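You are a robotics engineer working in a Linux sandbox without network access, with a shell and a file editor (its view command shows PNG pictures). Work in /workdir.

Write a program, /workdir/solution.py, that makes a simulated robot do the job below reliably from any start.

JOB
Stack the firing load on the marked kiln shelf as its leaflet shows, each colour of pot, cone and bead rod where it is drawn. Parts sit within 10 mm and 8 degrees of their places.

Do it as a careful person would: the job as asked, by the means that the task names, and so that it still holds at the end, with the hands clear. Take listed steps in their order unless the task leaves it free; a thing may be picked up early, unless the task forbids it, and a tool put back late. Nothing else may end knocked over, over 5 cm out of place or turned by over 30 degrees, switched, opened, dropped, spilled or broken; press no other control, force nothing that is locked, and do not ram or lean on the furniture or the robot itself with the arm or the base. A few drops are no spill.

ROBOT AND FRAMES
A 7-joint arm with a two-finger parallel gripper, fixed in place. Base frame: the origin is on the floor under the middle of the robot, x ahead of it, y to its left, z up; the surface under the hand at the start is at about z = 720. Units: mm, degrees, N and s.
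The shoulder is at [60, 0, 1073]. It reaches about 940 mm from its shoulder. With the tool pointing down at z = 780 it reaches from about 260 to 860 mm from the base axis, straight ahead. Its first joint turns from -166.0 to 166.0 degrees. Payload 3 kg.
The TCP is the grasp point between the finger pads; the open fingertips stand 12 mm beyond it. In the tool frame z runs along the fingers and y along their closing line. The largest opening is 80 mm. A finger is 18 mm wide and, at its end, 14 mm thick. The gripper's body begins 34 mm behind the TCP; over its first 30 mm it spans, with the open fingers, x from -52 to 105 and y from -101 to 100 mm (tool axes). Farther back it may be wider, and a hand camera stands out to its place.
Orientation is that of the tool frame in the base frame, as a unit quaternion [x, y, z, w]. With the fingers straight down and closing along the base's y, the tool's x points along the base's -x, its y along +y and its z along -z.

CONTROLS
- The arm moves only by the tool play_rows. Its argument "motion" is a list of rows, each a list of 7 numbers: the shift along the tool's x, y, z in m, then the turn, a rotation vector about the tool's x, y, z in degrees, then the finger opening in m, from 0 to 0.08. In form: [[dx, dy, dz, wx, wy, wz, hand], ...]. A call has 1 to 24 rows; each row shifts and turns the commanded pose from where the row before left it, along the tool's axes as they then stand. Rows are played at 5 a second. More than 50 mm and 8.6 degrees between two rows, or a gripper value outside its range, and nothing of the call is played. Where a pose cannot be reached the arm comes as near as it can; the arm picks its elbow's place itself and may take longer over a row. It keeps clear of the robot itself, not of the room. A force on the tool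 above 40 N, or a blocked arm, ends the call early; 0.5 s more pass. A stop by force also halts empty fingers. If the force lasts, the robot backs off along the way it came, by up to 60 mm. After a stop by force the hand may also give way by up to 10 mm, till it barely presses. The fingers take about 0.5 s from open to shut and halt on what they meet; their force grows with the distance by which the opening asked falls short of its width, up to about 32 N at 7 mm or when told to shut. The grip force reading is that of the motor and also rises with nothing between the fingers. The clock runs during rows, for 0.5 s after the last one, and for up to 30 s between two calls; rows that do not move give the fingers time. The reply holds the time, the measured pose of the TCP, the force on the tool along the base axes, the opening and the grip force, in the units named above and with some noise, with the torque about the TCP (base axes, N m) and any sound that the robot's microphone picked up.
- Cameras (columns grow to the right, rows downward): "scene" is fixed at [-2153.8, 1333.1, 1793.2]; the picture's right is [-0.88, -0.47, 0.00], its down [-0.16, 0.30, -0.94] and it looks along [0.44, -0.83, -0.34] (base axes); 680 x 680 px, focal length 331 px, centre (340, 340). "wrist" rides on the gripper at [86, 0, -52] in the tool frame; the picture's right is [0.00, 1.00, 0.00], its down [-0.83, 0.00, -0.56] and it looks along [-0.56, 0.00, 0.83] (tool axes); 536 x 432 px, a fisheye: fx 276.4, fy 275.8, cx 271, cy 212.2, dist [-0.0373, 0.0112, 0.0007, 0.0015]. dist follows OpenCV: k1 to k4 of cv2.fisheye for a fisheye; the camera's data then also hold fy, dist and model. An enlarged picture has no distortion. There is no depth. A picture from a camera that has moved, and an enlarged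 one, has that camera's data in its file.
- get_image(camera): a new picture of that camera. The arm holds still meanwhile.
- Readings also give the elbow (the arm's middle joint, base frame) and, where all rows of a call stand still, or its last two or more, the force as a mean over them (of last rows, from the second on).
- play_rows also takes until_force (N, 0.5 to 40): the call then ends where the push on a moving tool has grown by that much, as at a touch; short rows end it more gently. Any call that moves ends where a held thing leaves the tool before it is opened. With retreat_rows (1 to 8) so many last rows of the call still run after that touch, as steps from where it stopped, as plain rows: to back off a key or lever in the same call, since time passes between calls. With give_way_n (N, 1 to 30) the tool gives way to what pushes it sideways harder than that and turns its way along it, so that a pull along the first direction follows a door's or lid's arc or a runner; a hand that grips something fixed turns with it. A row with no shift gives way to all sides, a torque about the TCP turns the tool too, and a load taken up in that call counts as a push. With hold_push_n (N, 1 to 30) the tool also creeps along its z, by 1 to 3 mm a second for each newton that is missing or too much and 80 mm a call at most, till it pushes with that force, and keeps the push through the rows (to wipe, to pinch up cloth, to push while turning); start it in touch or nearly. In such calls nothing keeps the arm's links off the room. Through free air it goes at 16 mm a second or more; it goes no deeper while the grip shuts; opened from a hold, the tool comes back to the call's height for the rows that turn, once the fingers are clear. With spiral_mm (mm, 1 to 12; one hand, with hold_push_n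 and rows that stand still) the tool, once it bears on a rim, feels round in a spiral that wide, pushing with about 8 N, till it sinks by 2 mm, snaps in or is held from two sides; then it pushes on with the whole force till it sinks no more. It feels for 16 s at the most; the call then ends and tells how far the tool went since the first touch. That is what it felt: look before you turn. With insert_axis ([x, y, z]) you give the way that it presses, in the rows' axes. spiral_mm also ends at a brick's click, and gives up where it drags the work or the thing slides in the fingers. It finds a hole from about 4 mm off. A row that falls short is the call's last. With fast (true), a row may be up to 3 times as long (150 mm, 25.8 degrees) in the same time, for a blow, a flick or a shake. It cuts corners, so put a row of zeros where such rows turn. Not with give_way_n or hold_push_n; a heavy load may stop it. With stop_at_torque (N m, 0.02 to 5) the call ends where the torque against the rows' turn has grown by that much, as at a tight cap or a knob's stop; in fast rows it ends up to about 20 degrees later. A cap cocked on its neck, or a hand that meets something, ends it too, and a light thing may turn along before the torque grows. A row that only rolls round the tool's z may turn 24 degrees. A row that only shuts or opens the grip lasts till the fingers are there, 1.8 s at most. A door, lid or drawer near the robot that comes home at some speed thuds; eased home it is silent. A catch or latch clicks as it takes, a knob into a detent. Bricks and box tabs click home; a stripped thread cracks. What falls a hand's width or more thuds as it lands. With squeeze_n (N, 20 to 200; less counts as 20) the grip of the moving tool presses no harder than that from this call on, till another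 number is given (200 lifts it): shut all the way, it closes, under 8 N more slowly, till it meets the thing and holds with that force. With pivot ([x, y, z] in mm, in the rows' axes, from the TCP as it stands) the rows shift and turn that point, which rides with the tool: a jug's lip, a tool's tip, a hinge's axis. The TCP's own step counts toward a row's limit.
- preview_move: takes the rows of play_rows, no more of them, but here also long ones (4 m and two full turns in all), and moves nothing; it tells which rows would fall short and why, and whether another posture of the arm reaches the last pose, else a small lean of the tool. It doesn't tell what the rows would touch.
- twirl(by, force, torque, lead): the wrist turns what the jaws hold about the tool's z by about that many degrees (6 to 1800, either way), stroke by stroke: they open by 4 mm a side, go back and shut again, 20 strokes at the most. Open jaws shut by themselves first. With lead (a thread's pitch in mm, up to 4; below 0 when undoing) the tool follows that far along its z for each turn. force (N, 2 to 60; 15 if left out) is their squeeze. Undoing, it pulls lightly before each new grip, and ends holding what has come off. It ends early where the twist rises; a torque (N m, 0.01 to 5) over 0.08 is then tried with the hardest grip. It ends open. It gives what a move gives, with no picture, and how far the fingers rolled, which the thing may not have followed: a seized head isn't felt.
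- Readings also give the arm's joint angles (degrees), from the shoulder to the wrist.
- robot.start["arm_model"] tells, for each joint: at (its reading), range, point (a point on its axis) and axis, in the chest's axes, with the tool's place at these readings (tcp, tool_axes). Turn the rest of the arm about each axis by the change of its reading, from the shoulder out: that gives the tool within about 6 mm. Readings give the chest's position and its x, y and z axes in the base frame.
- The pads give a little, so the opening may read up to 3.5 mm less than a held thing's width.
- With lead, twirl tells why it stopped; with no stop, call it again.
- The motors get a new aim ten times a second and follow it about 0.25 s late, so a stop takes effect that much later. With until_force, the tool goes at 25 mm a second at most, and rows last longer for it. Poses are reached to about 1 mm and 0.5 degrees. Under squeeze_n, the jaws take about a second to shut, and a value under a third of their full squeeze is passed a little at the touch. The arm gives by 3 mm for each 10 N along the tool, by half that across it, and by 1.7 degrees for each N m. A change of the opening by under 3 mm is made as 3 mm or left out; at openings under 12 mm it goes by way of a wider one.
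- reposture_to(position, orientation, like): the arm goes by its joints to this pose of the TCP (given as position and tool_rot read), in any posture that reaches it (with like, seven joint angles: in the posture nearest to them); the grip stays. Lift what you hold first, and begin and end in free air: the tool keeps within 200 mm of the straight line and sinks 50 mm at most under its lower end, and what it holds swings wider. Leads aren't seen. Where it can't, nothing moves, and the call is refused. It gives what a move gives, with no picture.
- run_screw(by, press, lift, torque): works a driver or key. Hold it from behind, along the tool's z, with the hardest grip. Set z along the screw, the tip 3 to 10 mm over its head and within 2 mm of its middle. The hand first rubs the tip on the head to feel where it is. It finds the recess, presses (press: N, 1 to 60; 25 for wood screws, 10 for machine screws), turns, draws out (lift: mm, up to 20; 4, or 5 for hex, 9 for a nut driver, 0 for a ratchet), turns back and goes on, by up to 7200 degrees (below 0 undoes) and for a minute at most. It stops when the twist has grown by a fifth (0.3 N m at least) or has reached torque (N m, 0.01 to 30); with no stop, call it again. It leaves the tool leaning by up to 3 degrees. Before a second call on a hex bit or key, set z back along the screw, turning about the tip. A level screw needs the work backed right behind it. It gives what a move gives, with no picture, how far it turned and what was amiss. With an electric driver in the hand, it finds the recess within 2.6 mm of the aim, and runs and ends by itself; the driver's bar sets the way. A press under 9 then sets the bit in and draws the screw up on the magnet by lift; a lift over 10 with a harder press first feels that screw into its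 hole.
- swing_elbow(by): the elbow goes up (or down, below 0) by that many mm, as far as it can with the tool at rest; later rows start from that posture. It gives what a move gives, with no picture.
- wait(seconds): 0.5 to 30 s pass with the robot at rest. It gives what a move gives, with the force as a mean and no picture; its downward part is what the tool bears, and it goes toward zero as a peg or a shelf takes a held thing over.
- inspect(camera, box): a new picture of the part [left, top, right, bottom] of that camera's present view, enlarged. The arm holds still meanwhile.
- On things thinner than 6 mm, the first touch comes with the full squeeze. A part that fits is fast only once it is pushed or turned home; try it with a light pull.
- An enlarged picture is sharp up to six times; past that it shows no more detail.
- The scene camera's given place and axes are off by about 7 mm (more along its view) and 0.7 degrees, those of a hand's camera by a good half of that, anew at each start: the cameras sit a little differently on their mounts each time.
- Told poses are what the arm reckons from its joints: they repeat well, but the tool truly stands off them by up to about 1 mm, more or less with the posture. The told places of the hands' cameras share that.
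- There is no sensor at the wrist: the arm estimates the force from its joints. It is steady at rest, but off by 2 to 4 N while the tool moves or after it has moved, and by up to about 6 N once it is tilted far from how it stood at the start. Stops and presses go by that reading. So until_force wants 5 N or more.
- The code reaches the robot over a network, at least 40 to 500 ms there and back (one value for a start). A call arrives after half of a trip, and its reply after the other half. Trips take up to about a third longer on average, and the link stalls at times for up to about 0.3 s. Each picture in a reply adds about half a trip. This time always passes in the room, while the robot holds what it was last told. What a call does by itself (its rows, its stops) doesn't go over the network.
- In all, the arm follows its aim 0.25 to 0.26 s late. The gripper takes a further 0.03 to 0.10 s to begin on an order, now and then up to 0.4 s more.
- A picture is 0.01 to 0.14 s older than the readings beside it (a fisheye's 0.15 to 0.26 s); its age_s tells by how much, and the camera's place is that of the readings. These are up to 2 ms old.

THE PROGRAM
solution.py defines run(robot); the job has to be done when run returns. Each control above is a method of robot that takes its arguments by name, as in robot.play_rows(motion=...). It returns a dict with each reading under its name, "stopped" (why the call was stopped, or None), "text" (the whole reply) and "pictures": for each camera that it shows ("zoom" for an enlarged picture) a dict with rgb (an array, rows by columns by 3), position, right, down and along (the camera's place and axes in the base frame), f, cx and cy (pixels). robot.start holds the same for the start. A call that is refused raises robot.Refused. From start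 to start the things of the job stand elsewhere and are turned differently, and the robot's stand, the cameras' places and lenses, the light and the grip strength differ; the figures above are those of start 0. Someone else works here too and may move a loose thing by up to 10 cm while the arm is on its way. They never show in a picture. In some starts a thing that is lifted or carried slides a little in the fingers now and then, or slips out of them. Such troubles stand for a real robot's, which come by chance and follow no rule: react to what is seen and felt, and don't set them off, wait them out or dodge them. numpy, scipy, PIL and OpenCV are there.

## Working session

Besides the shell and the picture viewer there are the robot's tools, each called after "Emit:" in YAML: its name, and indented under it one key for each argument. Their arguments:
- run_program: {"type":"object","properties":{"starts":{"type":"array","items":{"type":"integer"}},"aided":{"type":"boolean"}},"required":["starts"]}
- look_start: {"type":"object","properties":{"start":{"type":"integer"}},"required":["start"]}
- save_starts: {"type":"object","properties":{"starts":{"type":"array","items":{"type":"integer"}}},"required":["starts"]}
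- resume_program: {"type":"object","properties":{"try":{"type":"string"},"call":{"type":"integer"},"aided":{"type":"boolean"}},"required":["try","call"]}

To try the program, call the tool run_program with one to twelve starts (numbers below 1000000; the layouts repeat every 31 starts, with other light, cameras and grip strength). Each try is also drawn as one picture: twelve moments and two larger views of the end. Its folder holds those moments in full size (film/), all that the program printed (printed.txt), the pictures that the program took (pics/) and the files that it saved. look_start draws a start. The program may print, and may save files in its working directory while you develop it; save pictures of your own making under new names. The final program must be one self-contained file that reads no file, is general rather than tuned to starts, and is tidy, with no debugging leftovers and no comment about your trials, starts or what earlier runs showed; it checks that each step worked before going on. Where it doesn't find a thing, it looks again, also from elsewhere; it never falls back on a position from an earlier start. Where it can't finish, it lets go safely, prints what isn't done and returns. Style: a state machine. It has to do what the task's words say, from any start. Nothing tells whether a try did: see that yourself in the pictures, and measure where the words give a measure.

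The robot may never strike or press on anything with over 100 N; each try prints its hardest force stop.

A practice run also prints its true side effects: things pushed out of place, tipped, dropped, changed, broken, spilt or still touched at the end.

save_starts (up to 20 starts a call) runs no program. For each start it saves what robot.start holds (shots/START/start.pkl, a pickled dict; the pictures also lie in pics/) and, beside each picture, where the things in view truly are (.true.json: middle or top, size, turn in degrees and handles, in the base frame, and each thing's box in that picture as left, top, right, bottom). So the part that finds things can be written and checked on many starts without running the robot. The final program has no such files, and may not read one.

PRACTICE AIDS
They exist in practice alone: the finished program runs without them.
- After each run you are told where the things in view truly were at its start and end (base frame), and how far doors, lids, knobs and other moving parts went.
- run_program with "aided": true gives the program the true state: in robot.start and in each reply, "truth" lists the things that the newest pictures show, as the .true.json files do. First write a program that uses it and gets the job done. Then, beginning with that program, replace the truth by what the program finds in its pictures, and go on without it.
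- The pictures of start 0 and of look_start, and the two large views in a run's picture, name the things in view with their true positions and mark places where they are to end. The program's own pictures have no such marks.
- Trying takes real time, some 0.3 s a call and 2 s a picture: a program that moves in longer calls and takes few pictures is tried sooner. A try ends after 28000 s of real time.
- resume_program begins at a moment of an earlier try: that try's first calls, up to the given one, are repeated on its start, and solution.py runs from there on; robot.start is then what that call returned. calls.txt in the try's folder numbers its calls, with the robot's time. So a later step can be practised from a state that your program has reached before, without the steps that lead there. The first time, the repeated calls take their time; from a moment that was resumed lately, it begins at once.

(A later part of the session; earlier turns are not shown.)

```bash
cd /workdir && ls && ls runs | tail -20 && wc -l src/*.py && cat dev/build.sh
```

```text
__pycache__
dev
pics
runs
shots
solution.py
src
start0
017_start62
017_start63
017_start70
017_start73
017_start76
017_start77
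017_start97
017_start99
018_start100
018_start106
018_start127
018_start130
018_start133
018_start134
018_start136
018_start159
018_start93
018_start94
018_start95
018_start98
  104 src/00_head.py
  150 src/10_shapes.py
   89 src/15_kinds.py
  168 src/20_view.py
   56 src/25_fit.py
   76 src/30_shelf.py
  227 src/40_bench.py
  102 src/45_leaflet.py
  173 src/50_arm.py
  218 src/60_plan.py
  584 src/70_job.py
 1947 total
#!/bin/bash
# build.sh [debug [run call state]]: concatenates src/*.py into solution.py, with dev/debug.py appended if asked; env DROPS="dict(pot=.3)" injects drops
cd /workdir; cat src/*.py ${1:+dev/debug.py} > solution.py
[ -n "$2" ] && sed -i "s#^_RESUME = None#_RESUME = ('/workdir/runs/$2', $3, '$4')#" solution.py
[ -n "$DROPS" ] && sed -i "s#^_DROPS = {}#_DROPS = $DROPS#" solution.py
python3 -m py_compile solution.py && wc -l solution.py
```

```bash
cd /workdir && cat src/00_head.py src/10_shapes.py src/15_kinds.py src/20_view.py src/25_fit.py
```

```text
"""Stack a firing load on the marked kiln shelf, as the leaflet behind it shows.

The hand camera finds the marked shelf, is calibrated on its marks, reads the leaflet and surveys
the bench. A state machine then takes the parts one by one in the leaflet's order: it measures the
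part, plans a grasp that is clear of everything else, measures the part again in the fingers, sets
it down and checks where it came to rest. Lengths are in mm, angles in degrees, poses are 4 x 4.
"""
import collections
import contextlib
import functools
import itertools

import cv2
import numpy as np
from scipy import ndimage
from scipy.spatial import ConvexHull, cKDTree
from scipy.spatial.transform import Rotation

X, Y, Z = np.eye(3)


class Trouble(Exception):
    """A step did not work out; the state machine looks again and tries anew."""


class Refusal(Trouble):
    """The robot turned a call down, and nothing moved."""


def likeliest(findings):
    """The finding, of pairs (merit, what was found), with the highest merit."""
    return max(findings, key=lambda found: found[0])


# ---------------------------------------------------------------------------------- geometry

def unit(a):
    a = np.asarray(a, float)
    return a / (np.linalg.norm(a, axis=-1, keepdims=True) + 1e-12)


def turn(axis, degrees):
    return Rotation.from_rotvec(unit(axis) * degrees, degrees=True).as_matrix()


def turn_vector(R):
    return Rotation.from_matrix(R[:3, :3]).as_rotvec(degrees=True)


def pose(position=(0, 0, 0), R=None):
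    T = np.eye(4)
    T[:3, 3] = position
    if R is not None:
        T[:3, :3] = R
    return T


def flat(x, y, z, yaw=0.0):
    return pose((x, y, z), turn(Z, yaw))


def invert(T):
    return pose(-T[:3, :3].T @ T[:3, 3], T[:3, :3].T)


def apply(T, points):
    return np.asarray(points, float) @ T[:3, :3].T + T[:3, 3]


def shifted(T, step):
    return pose(T[:3, 3] + step, T[:3, :3])


def nudged(T, step):
    """T shifted by step[:3] and turned about its own origin by step[3:], along the outer axes."""
    return pose(T[:3, 3] + step[:3], Rotation.from_rotvec(step[3:], degrees=True).as_matrix() @ T[:3, :3])


def difference(A, B):
    """The step that takes A to B."""
    return np.r_[B[:3, 3] - A[:3, 3], turn_vector(B[:3, :3] @ A[:3, :3].T)]


def between(A, B, share):
    return nudged(A, difference(A, B) * share)


def distance(A, B):
    return float(np.linalg.norm(A[:3, 3] - B[:3, 3]))


def angle(a, b):
    return float(np.degrees(np.arccos(np.clip(unit(a) @ unit(b), -1, 1))))


def bearing(v):
    return float(np.degrees(np.arctan2(v[1], v[0])))


def tool_axes(heading, pitch=0.0):
    """Fingers down, then tipped by pitch toward the heading; the camera looks along the heading."""
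    return turn(Z, heading) @ turn(Y, 180 - pitch)


# ---------------------------------------------------------------------------------- shapes

def ring(radius, count, centre=(0, 0, 0), phase=0.0):
    t = np.radians(phase) + np.arange(count) * 2 * np.pi / count
    return np.stack([radius * np.cos(t), radius * np.sin(t), 0 * t], 1) + centre


class Solid:
    """A convex body: its faces' planes, points along its edges and points all over its skin."""

    def __init__(self, corners, spacing=3.0):
        self.corners = np.array(corners, float)
        hull = ConvexHull(self.corners)
        self.planes = np.unique(hull.equations.round(4), axis=0)
        self.triangles = self.corners[hull.simplices]
        self.spacing = spacing
        edges = []
        for i, j in ((i, j) for i, row in enumerate(hull.neighbors) for j in row if j > i):
            one, other = hull.equations[[i, j], :3]
            if one @ other < 0.9999:
                a, b = self.corners[np.intersect1d(hull.simplices[i], hull.simplices[j])]
                count = max(1, round(np.linalg.norm(b - a) / spacing))
                edges += [(a + (b - a) * (k + 0.5) / count, unit(b - a), one, other) for k in range(count)]
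        self.edges = np.array(edges)

    def gap(self, points):
        """About how far outside the points lie; negative inside."""
        return (points @ self.planes[:, :3].T + self.planes[:, 3]).max(-1)

    def hides(self, points, eye, grown=0.0):
        """Which points have this body between them and the eye."""
        start = points @ self.planes[:, :3].T + self.planes[:, 3] - grown
        rate = (eye - points) @ self.planes[:, :3].T
        crossing = -start / np.where(np.abs(rate) < 1e-9, 1e-9, rate)
        enter = np.where(rate < -1e-9, crossing, 0).max(1)
        leave = np.where(rate >= -1e-9, crossing, 1).min(1)
        return np.maximum(enter, 0) < np.minimum(leave, 1)

    def skin(self):
        points = []
        for a, b, c in self.triangles:
            n = int(np.linalg.norm([b - a, c - a, c - b], axis=1).max() / self.spacing) + 1
            i, j = np.tril_indices(n + 1)
            points.append(a + np.outer(n - i, b - a) / n + np.outer(j, c - a) / n)
        points = np.vstack(points)
        return points[np.unique((points / self.spacing).round(), axis=0, return_index=True)[1]]


def box(xs, ys, zs, spacing=3.0):
    return Solid(list(itertools.product(xs, ys, zs)), spacing)


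def lathe(profile, count=32, phase=0.0, place=np.eye(4), spacing=3.0):
    """A body turned about z from (radius, height) pairs."""
    return Solid(apply(place, np.vstack([ring(r, count, (0, 0, z), phase) for r, z in profile])), spacing)


def rim(radius, centre):
    """The edge of a round hole in a level face."""
    spokes = ring(1, int(2 * radius))
    return np.stack([spokes * radius + centre, np.cross(Z, spokes), 0 * spokes + Z, -spokes], 1)


class Shape:
    """A thing made of convex bodies. Its origin is the middle of its foot.

    The first so many bodies are painted in the thing's colour; the others are metal."""

    printed = False

    def __init__(self, solids, rims=(), painted=None):
        self.solids, self.painted = solids, solids[:painted]
        self.corners = np.vstack([s.corners for s in solids])
        self.middle = np.r_[self.corners[:, :2].mean(0), (self.corners[:, 2].min() + self.corners[:, 2].max()) / 2]
        self.radius = np.linalg.norm(self.corners - self.middle, axis=1).max()
        self.edges = np.vstack([s.edges[self._outside(s.edges[:, 0], s)] for s in solids] + list(rims))
        self.skin = np.vstack([s.skin() for s in solids])
        core = np.vstack([0.7 * s.skin() + 0.3 * s.corners.mean(0) for s in self.painted])
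        self.core = core[::1 + len(core) // 150]
        self.hull = Solid(self.corners, 50)

    def _outside(self, points, own):
        gaps = [s.gap(points) for s in self.solids if s is not own]
        return np.min(gaps + [np.ones(len(points))], 0) > 0.05

    def outline(self, eye):
        """The edges that show from the eye: their points and directions, in the thing's frame."""
        points, tangents, one, other = self.edges.swapaxes(0, 1)
        sight = unit(eye - points)
        a, b = (sight * one).sum(1), (sight * other).sum(1)
        sharp = (one * other).sum(1) < 0.7
        shows = ((a > 0) != (b > 0)) | (sharp & (np.minimum(a, b) > 0.12))
        points, tangents = points[shows], tangents[shows]
        free = ~self.hides(points, eye, -0.3)
        return points[free], tangents[free]

    def hides(self, points, eye, grown):
        sight = unit(eye - points)
        near = np.linalg.norm(np.cross(self.middle - points, sight), axis=1) < self.radius + grown + 1
        hidden = np.zeros(len(points), bool)
        if near.any():
            hidden[near] = np.any([s.hides(points[near], eye, grown) for s in self.solids], 0)
        return hidden


def rack_solids():
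    teeth = (((-28, 34), (-16, 34), (-22.5, 42), (-28, 42)), ((-16, 34), (16, 34), (9.5, 42), (-9.5, 42)),
             ((28, 34), (16, 34), (22.5, 42), (28, 42)))
    solids = [box((-52, 52), (-28, 28), (0, 8))]
    for xs in ((-52, -45), (45, 52)):
        solids.append(box(xs, (-28, 28), (8, 34)))
        solids += [Solid([(x, y, z) for x in xs for y, z in tooth]) for tooth in teeth]
    return solids


def rod_solids():
    bead = ((3.8, -8), (7.5, -5), (7.5, 5), (3.8, 8))
    beads = [lathe(bead, 16, place=pose((x, 0, 7.5), turn(Y, 90))) for x in (-25, 0, 25)]
    return beads + [lathe(((1.6, -66), (1.6, 66)), 8, place=pose((0, 0, 7.5), turn(Y, 90)))]


@functools.cache
def hand_solids(opening):
    """The fingers and the body of the hand, in the tool frame."""
    finger = [(x, y, 12) for x in (-9, 9) for y in (0, 14)] + [(x, y, -34) for x in (-11, 11) for y in (0, 27)]
    return [Solid((np.array(finger) + (0, opening / 2, 0)) * (1, side, 1), 50) for side in (-1, 1)] + HAND_BODY


PALM = box((-13, 13), (-102, 106), (-126, -34), 50)
HAND_BODY = [box((-32, 32), (-102, 106), (-126, -34), 50), box((-53, 105), (-40, 40), (-107, -34), 50),
             box((-48, 48), (-92, 48), (-260, -107), 50)]

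RINGS = {"left": (-54.0, 30.0), "right": (54.0, 30.0), "front": (0.0, -40.0)}
SQUARES = {"back": (0.0, 68.5), "right": (68.5, -68.5), "left": (-68.5, -68.5)}
RING_RADIUS, SQUARE_HALF = 22.5, 14.5
HOLE_FLOOR, ROD_IN_NOTCH = 4.0, 29.5

STILT = Shape([lathe(((20, 0), (20, 10)))]
              + [lathe(((1.5, 10), (1.5, 12.5), (0.6, 15)), 6, place=pose(at)) for at in ring(13.5, 4)], painted=1)
POT = Shape([lathe(((21.4, 0), (23.6, 4.3), (24, 30), (22.6, 38)))], [rim(18.5, (0, 0, 38))])
POST = Shape([Solid([np.multiply(signs, np.add((11.3, 11.3, 33.8), 1.2 * face)) + 35 * Z
                     for signs in itertools.product((-1, 1), repeat=3) for face in (X, Y, Z)])])
SHELF = Shape([box((-90, 90), (-90, 90), (0, 9), 5)])
SHELF_CLOSE_UP = Shape([box((-90, 90), (-90, 90), (0, 9), 1.5)])
HOLDER = Shape([box((-50, 50), (-17, 17), (0, 16))], [rim(10.25, (x, 0, 16)) for x in (-32, 0, 32)])
RACK = Shape(rack_solids())
CONE = Shape([lathe(((9.55, 0), (3.4, 58)), 3, -90, spacing=1.5)])
ROD = Shape(rod_solids(), painted=3)


# ---------------------------------------------------------------------------------- kinds of parts

def spins(count, axis=Z, about=(0, 0, 0)):
    return [pose(about, turn(axis, 360 * k / count)) @ pose(-np.array(about)) for k in range(count)]


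class Grip:
    """A way to hold a part: the tool's pose in the part's frame, and the width between the pads."""

    def __init__(self, tool, width, cost):
        self.tool, self.width, self.cost = tool, width, cost


def grips_at(spot, headings, width, pitches, bite, cost=0.0):
    """Grips across a spot of a part, with the fingertips reaching so far beyond it."""
    grips = []
    for heading, pitch in itertools.product(headings, pitches):
        R = tool_axes(heading, pitch)
        grips.append(Grip(pose(spot + (bite - 12) * R[:, 2], R), width, cost))
    return grips


def low_grips(x, headings, width, pitches, clear, cost=0.0):
    """Grips on a flat part that keep the fingertips so far over its foot."""
    heights = clear + 10 * np.abs(np.sin(np.radians(pitches))) + 8 * np.cos(np.radians(pitches))
    return [grip for pitch, z in zip(pitches, heights) for grip in grips_at((x, 0, z), headings, width, [pitch], 8, cost)]


def repeated(grips, turns):
    return [Grip(T @ grip.tool, grip.width, grip.cost) for grip in grips for T in turns]


class Kind:
    """What all parts of one kind share.

    rests: the ways it may lie, each as its turn, the height at which to look for it and how high
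    its foot stands over the ground; the first so many (usual) are looked for first.
    alike: the turns that leave it looking the same. guesses: yaws to try that a plan view can't tell."""

    def __init__(self, name, shape, rests, usual, alike, grips, guesses=(0,)):
        self.name, self.shape, self.rests, self.usual = name, shape, rests, usual
        self.alike, self.guesses = alike, guesses
        self.grips = [grip for grip in grips
                      if min(body.gap(apply(invert(grip.tool), shape.skin)).min() for body in HAND_BODY) > 3]


UPRIGHT, ON_SIDE, OVERTURNED = np.eye(3), turn(X, 90), turn(X, 180)
ALL_ROUND, SQUARE_ON, ENDWAYS = range(0, 360, 15), range(0, 360, 90), (0, 180)
LEANS, STEEP_LEANS = (0, -12, 12, -24, 24, -36, 36), (0, -15, 15, -30, 30, -45, 45, -60, 60, -90, 90, -120, 120, 180)

KINDS = {kind.name: kind for kind in (
    Kind("shelf", SHELF, [(UPRIGHT, 9, 40), (UPRIGHT, 9, 0)], 1, spins(4), []),
    Kind("rack", RACK, [(UPRIGHT, 7, 0), (ON_SIDE, 50, 0), (OVERTURNED, 38, 0)], 1, spins(2),
         low_grips(0, ENDWAYS, 56, LEANS[:5], 2.5)
         + [grip for x in (-48.5, 48.5) for grip in grips_at((x, 0, 30), (90, 270), 7, STEEP_LEANS, 10, 25)]),
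    Kind("holder", HOLDER, [(UPRIGHT, 13, 0), (ON_SIDE, 28, 0), (OVERTURNED, 13, 0)], 1, spins(2),
         [grip for x in (0, -20, 20) for clear in (3, 7, 10)
          for grip in low_grips(x, ENDWAYS, 34, STEEP_LEANS[:7], clear, abs(x) + (clear - 3) ** 2 / 3)]
         + grips_at((0, 0, 9), ENDWAYS, 34, STEEP_LEANS[7:], 4)),
    Kind("pot", POT, [(UPRIGHT, 28, 0), (ON_SIDE, 26, 0), (OVERTURNED, 28, 0)], 1, spins(24),
         grips_at((0, 0, 21), ALL_ROUND, 47.5, STEEP_LEANS, 10)
         + repeated([Grip(pose((0, 18, 19), ON_SIDE) @ same, 38, 30) for same in spins(2)], spins(24))),
    Kind("post", POST, [(UPRIGHT, 58, 0), (ON_SIDE, 20, 0)], 2,
         [a @ b for a in spins(4) for b in spins(2, X, (0, 0, 35))],
         repeated(grips_at((0, 0, 57), SQUARE_ON, 25, (0, -15, 15, -30, 30, -75, 75, -90, 90), 8)
                  + grips_at((0, 0, 59), SQUARE_ON, 25, (-40, 40, -45, 45, -50, 50, -60, 60), 2),
                  spins(2, X, (0, 0, 35))), (0, 30, 60)),
    Kind("stilt", STILT, [(UPRIGHT, 8, 0), (OVERTURNED, 12, 0)], 1, spins(4),
         low_grips(0, ALL_ROUND, 40, LEANS, 2.3) + low_grips(0, ALL_ROUND, 40, LEANS[:5], 5, 15),
         (0, 15, 30, 45, 60, 75)),
    Kind("cone", CONE, [(UPRIGHT, 35, 0), (turn(X, -93), 5, 0)], 1, spins(3),
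         repeated(grips_at((0, -1.3, 42), ENDWAYS, 8.8, LEANS, 8), spins(3)), (0, 30, 60, 90)),
    Kind("rod", ROD, [(UPRIGHT, 8, 13), (UPRIGHT, 8, 0)], 1,
         [a @ b for a in spins(2) for b in spins(24, X, (0, 0, 7.5))],
         repeated(grips_at((0, 0, 7.5), ENDWAYS, 14.6, LEANS + (-50, 50), 5), spins(24, X, (0, 0, 7.5)))))}


class Thing:
    """A loose part that has been found."""

    def __init__(self, kind, colour, T):
        self.kind, self.colour, self.pose = kind, colour, T
        self.title = f"{colour} {kind.name}"

    @property
    def middle(self):
        return apply(self.pose, self.kind.shape.middle)


# ---------------------------------------------------------------------------------- pictures

# Each colour is a stretch in the plane of log red/green and log green/blue, taken against the
# white of the marked shelf, and how far from that stretch it may lie. Bright grey counts as white.
COLOURS = {
    "wood": ((0.19, 0.27), (0.27, 0.40), 0.018), "table": ((-0.14, -0.09), (-0.09, -0.04), 0.025),
    "brown": ((0.17, 0.08), (0.32, 0.32), 0.030), "clay": ((0.43, 0.39), (0.62, 0.72), 0.040),
    "tan": ((0.04, 0.11), (0.21, 0.42), 0.018), "pink": ((0.33, -0.14), (0.60, -0.19), 0.040),
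    "blue": ((-0.22, -0.26), (-0.45, -0.48), 0.040), "green": ((-0.25, 0.19), (-0.50, 0.40), 0.060),
    "red": ((0.62, 0.14), (0.90, 0.22), 0.070), "yellow": ((0.14, 0.65), (0.20, 1.10), 0.050),
    "orange": ((0.31, 0.46), (0.41, 0.62), 0.025), "purple": ((0.24, -0.28), (0.22, -0.47), 0.040),
    "grey": ((-0.02, -0.06), (0.07, 0.05), 0.025)}
LABEL = {name: i for i, name in enumerate([*COLOURS, "white"])}


class Calibration:
    """What is learnt about the hand camera: how it truly sits, and its colour cast."""

    def __init__(self):
        self.mounting, self.white = np.eye(4), np.zeros(2)


class View:
    """A picture of the hand camera with the place it was taken from."""

    def __init__(self, picture, tool, opening, calibration):
        self.rgb = picture["rgb"]
        axes = np.array([picture["right"], picture["down"], picture["along"]]).T
        self.told = pose(picture["position"], Rotation.from_matrix(axes).as_matrix())
        self.focal = np.array([picture["f"], picture.get("fy", picture["f"])])
        self.centre = np.array([picture["cx"], picture["cy"]]) - 0.5
        self.dist = picture.get("dist")
        self.tool, self.opening, self.calibration = tool, opening, calibration
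        self._smooth = {}

    @property
    def camera(self):
        return self.told @ self.calibration.mounting

    @property
    def eye(self):
        return self.camera[:3, 3]

    def _stretch(self, t):
        k, t2 = self.dist, t * t
        return 1 + t2 * (k[0] + t2 * (k[1] + t2 * (k[2] + t2 * k[3])))

    def project(self, points, camera=None):
        p = apply(invert(self.camera if camera is None else camera), points)
        if self.dist is None:
            return p[..., :2] / np.maximum(p[..., 2:], 1e-3) * self.focal + self.centre
        r = np.linalg.norm(p[..., :2], axis=-1, keepdims=True) + 1e-9
        t = np.arctan2(r, p[..., 2:])
        return p[..., :2] / r * t * self._stretch(t) * self.focal + self.centre

    def covers(self, uv, margin=2):
        height, width = self.rgb.shape[:2]
        inside = np.all((uv > margin) & (uv < np.array([width, height]) - 1 - margin), axis=-1)
        if self.dist is not None:
            inside &= np.linalg.norm((uv - self.centre) / self.focal, axis=-1) < 1.0
        return inside

    def pixel_size(self, point):
        return float(np.linalg.norm(point - self.eye) / self.focal[0])

    def smooth(self, blur):
        """The picture, smoothed by about so many pixels."""
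        level = int(np.clip(round(2 * np.log2(max(blur, 0.1))), -1, 6))
        if level not in self._smooth:
            self._smooth[level] = cv2.GaussianBlur(self.rgb.astype(np.float32), (0, 0), 2 ** (level / 2))
        return self._smooth[level]

    def labels(self):
        """The colour of each pixel, as its number in LABEL."""
        tones = tones_of(self.smooth(2.0 if self.dist is None else 1.0))
        labels = np.argmin([off_colour(tones[..., 1:] - self.calibration.white, name) for name in COLOURS], 0)
        light, wood = tones[..., 0], labels == LABEL["wood"]
        limit = np.percentile(light[wood], 70) + 0.1 if wood.mean() > 0.1 else np.percentile(light, 95) - 0.5
        labels[(labels == LABEL["grey"]) & (light > limit)] = LABEL["white"]
        return labels.astype(np.uint8)

    def shows(self, points, colour):
        """Which points have a colour, or one that its shaded side may take on."""
        sure = self.labels_at(points) == LABEL[colour]
        if colour in ("grey", "white") or not len(points):
            return sure
        ratios = tones_of(sample(self.smooth(1.5), self.project(points)[None]))[0, :, 1:]
        return sure | (off_colour(ratios - self.calibration.white, colour) < 2.3)

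    def outside_of(self, colour):
        """How many pixels each pixel lies outside the patches of a colour; below 0 within them."""
        patches = ndimage.binary_fill_holes(self.labels == LABEL[colour])
        return np.float32(ndimage.distance_transform_edt(~patches) - ndimage.distance_transform_edt(patches))

    def labels_at(self, points):
        height, width = self.labels.shape
        uv = np.rint(self.project(points)).clip(0, (width - 1, height - 1)).astype(int)
        return self.labels[uv[..., 1], uv[..., 0]]


def off_colour(ratios, name):
    a, b, width = map(np.float32, COLOURS[name])
    share = np.clip((ratios - a) @ (b - a) / ((b - a) @ (b - a)), 0, 1)
    return np.linalg.norm(ratios - a - share[..., None] * (b - a), axis=-1) / width


def tones_of(rgb):
    """Log brightness and two log ratios of colours."""
    r, g, b = np.moveaxis(np.log(np.asarray(rgb, np.float32) + 8), -1, 0)
    return np.stack([(r + g + b) / 3, r - g, g - b], -1)


def sample(image, uv):
    """The image at the points uv, an array of any shape that ends in 2."""
    grid = uv.reshape(uv.shape[0], -1, 2).astype(np.float32)
    values = cv2.remap(image, grid, None, cv2.INTER_LINEAR, borderMode=cv2.BORDER_REPLICATE)
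    return values.reshape(uv.shape[:-1] + image.shape[2:])


def find_edges(view, points, tangents, reach, lines=False):
    """Search across model edges, up to reach pixels, for a step in colour or for a dark line.

    Returns the points' pixels, the search directions, how far along these the edges lie and how
    distinct they are, from 0 to 1."""
    uv = view.project(points)
    along = unit(view.project(points + 0.3 * tangents) - uv)
    across = along[:, ::-1] * [-1, 1]
    step = max(reach / 7, 0.7)
    count = int(np.ceil(reach / step)) + 2
    offsets = np.arange(-count - 2, count + 3) * step
    sideways = np.array([-2, -1, 0, 1, 2]) * max(step, 1.3)
    grid = (uv[:, None, None] + offsets[None, :, None, None] * across[:, None, None]
            + sideways[None, None, :, None] * along[:, None, None])
    profile = sample(view.smooth(0.8 * step), grid).mean(2)
    tones = tones_of(profile)
    if lines:
        light = tones[..., 0]
        slope = contrast = np.maximum((light[:, :-4] + light[:, 4:]) / 2 - light[:, 2:-2], 0)
    else:
        slope = np.linalg.norm(profile[:, 3:-1] - profile[:, 1:-3], axis=-1)
        contrast = np.linalg.norm((tones[:, 3:-1] - tones[:, 1:-3]) * [1.0, 3.0, 1.6], axis=-1)
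    offsets = offsets[2:-2]
    strength = contrast / (contrast + 0.07)
    peak = (slope[:, 1:-1] >= slope[:, :-2]) & (slope[:, 1:-1] >= slope[:, 2:])
    merit = peak * strength[:, 1:-1] ** 2 * np.exp(-0.5 * (offsets[1:-1] / reach) ** 2)
    best, rows = merit.argmax(1) + 1, np.arange(len(uv))
    a, b, c = (slope[rows, best + k] for k in (-1, 0, 1))
    found = offsets[best] + step * np.clip(0.5 * (a - c) / np.minimum(a - 2 * b + c, -1e-6), -0.5, 0.5)
    return uv, across, found, strength[rows, best] ** 2 * (merit.max(1) > 0) * view.covers(uv)


def robust_step(jacobian, misfit, weight, scale, stiffness, pull):
    """A least-squares step that discounts outliers; stiffness and pull state what is known before."""
    step = np.zeros(jacobian.shape[1])
    for widen in (3.0, 2.0, 1.4, 1.0, 1.0):
        w = weight / (1 + ((misfit - jacobian @ step) / (scale * widen)) ** 2) ** 2 / scale ** 2
        step = np.linalg.solve((jacobian.T * w) @ jacobian + stiffness,
                               (jacobian.T * w) @ misfit + stiffness @ pull)
    return step


def derivatives(function, size, across):
    """How far pixels move along their search directions for each of a function's parameters."""
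    at_rest = function(np.zeros(size))
    return np.stack([((function(0.02 * e) - at_rest) * across).sum(1) / 0.02 for e in np.eye(size)], 1)


def unhidden(points, view, others):
    """Which points neither the hand nor one of the other things, given as (shape, pose), hides."""
    hidden = np.zeros(len(points), bool)
    into_tool = invert(view.tool)
    for solid in hand_solids(round(view.opening))[:2] + [PALM]:
        hidden |= solid.hides(apply(into_tool, points), apply(into_tool, view.eye), 0.5)
    for shape, T in others:
        hidden |= shape.hides(apply(invert(T), points), apply(invert(T), view.eye), 0.2)
    return ~hidden & view.covers(view.project(points))


def fit(shape, start, views, others=(), spread=(8, 8, 8, 12, 12, 12), reach=6.0, axes=np.eye(3), first=0 * Z):
    """Move a shape till its edges lie on those in the views.

    spread tells how far it may be off, along and about the given axes, and reach how far to search
    after a first shift. Returns the pose and the share of its outline that the pictures bear out."""
    spread = np.r_[spread, [0.25] * 2 * len(views)]
    stiffness, state = np.diag(spread ** -2.0), np.r_[first, np.zeros(len(spread) - 3)]
    about_middle, back = start @ pose(shape.middle), pose(-shape.middle)

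    def placed(x):
        return nudged(about_middle, np.r_[axes @ x[:3], axes @ x[3:6]]) @ back

    finest = max(0.7, 1.5 * min(view.pixel_size(start[:3, 3]) for view in views))
    outlines, support = {}, 0.0
    for k, span in enumerate(np.r_[reach, np.geomspace(reach, finest, 6), finest]):
        T = placed(state)
        moves = np.array([placed(state + 0.02 * e) for e in np.eye(len(state))[:6]])
        jacobians, misfits, weights = [], [], []
        for i, view in enumerate(views):
            if k % 3 == 0:
                points, tangents = shape.outline(apply(invert(T), view.eye))
                shows = unhidden(apply(T, points), view, others)
                outlines[i] = points[shows], tangents[shows]
            points, tangents = outlines[i]
            if len(points) < 3:
                continue
            mm, own = view.pixel_size(T[:3, 3]), slice(6 + 2 * i, 8 + 2 * i)
            aside = view.camera[:3, :2] @ state[own]
            uv, across, found, weight = find_edges(
                view, apply(T, points) + aside, tangents @ T[:3, :3].T, span / mm, shape.printed)
            moved = view.project(points @ moves[:, :3, :3].swapaxes(1, 2) + moves[:, None, :3, 3] + aside)
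            jacobian = np.zeros((len(points), len(state)))
            jacobian[:, :6] = ((moved - uv) * across).sum(2).T * mm / 0.02
            jacobian[:, own] = across
            jacobians.append(jacobian)
            misfits.append(found * mm)
            weights.append(weight)
        if sum(map(len, misfits)) < 12:
            return start, 0.0
        misfit, weight = np.concatenate(misfits), np.concatenate(weights)
        state += robust_step(np.vstack(jacobians), misfit, weight / 2, span / 3, stiffness, -state)
        support = np.mean(np.exp(-0.5 * (misfit / (0.5 * finest)) ** 2) * np.minimum(weight / 0.2, 1))
    return placed(state), float(support)
```

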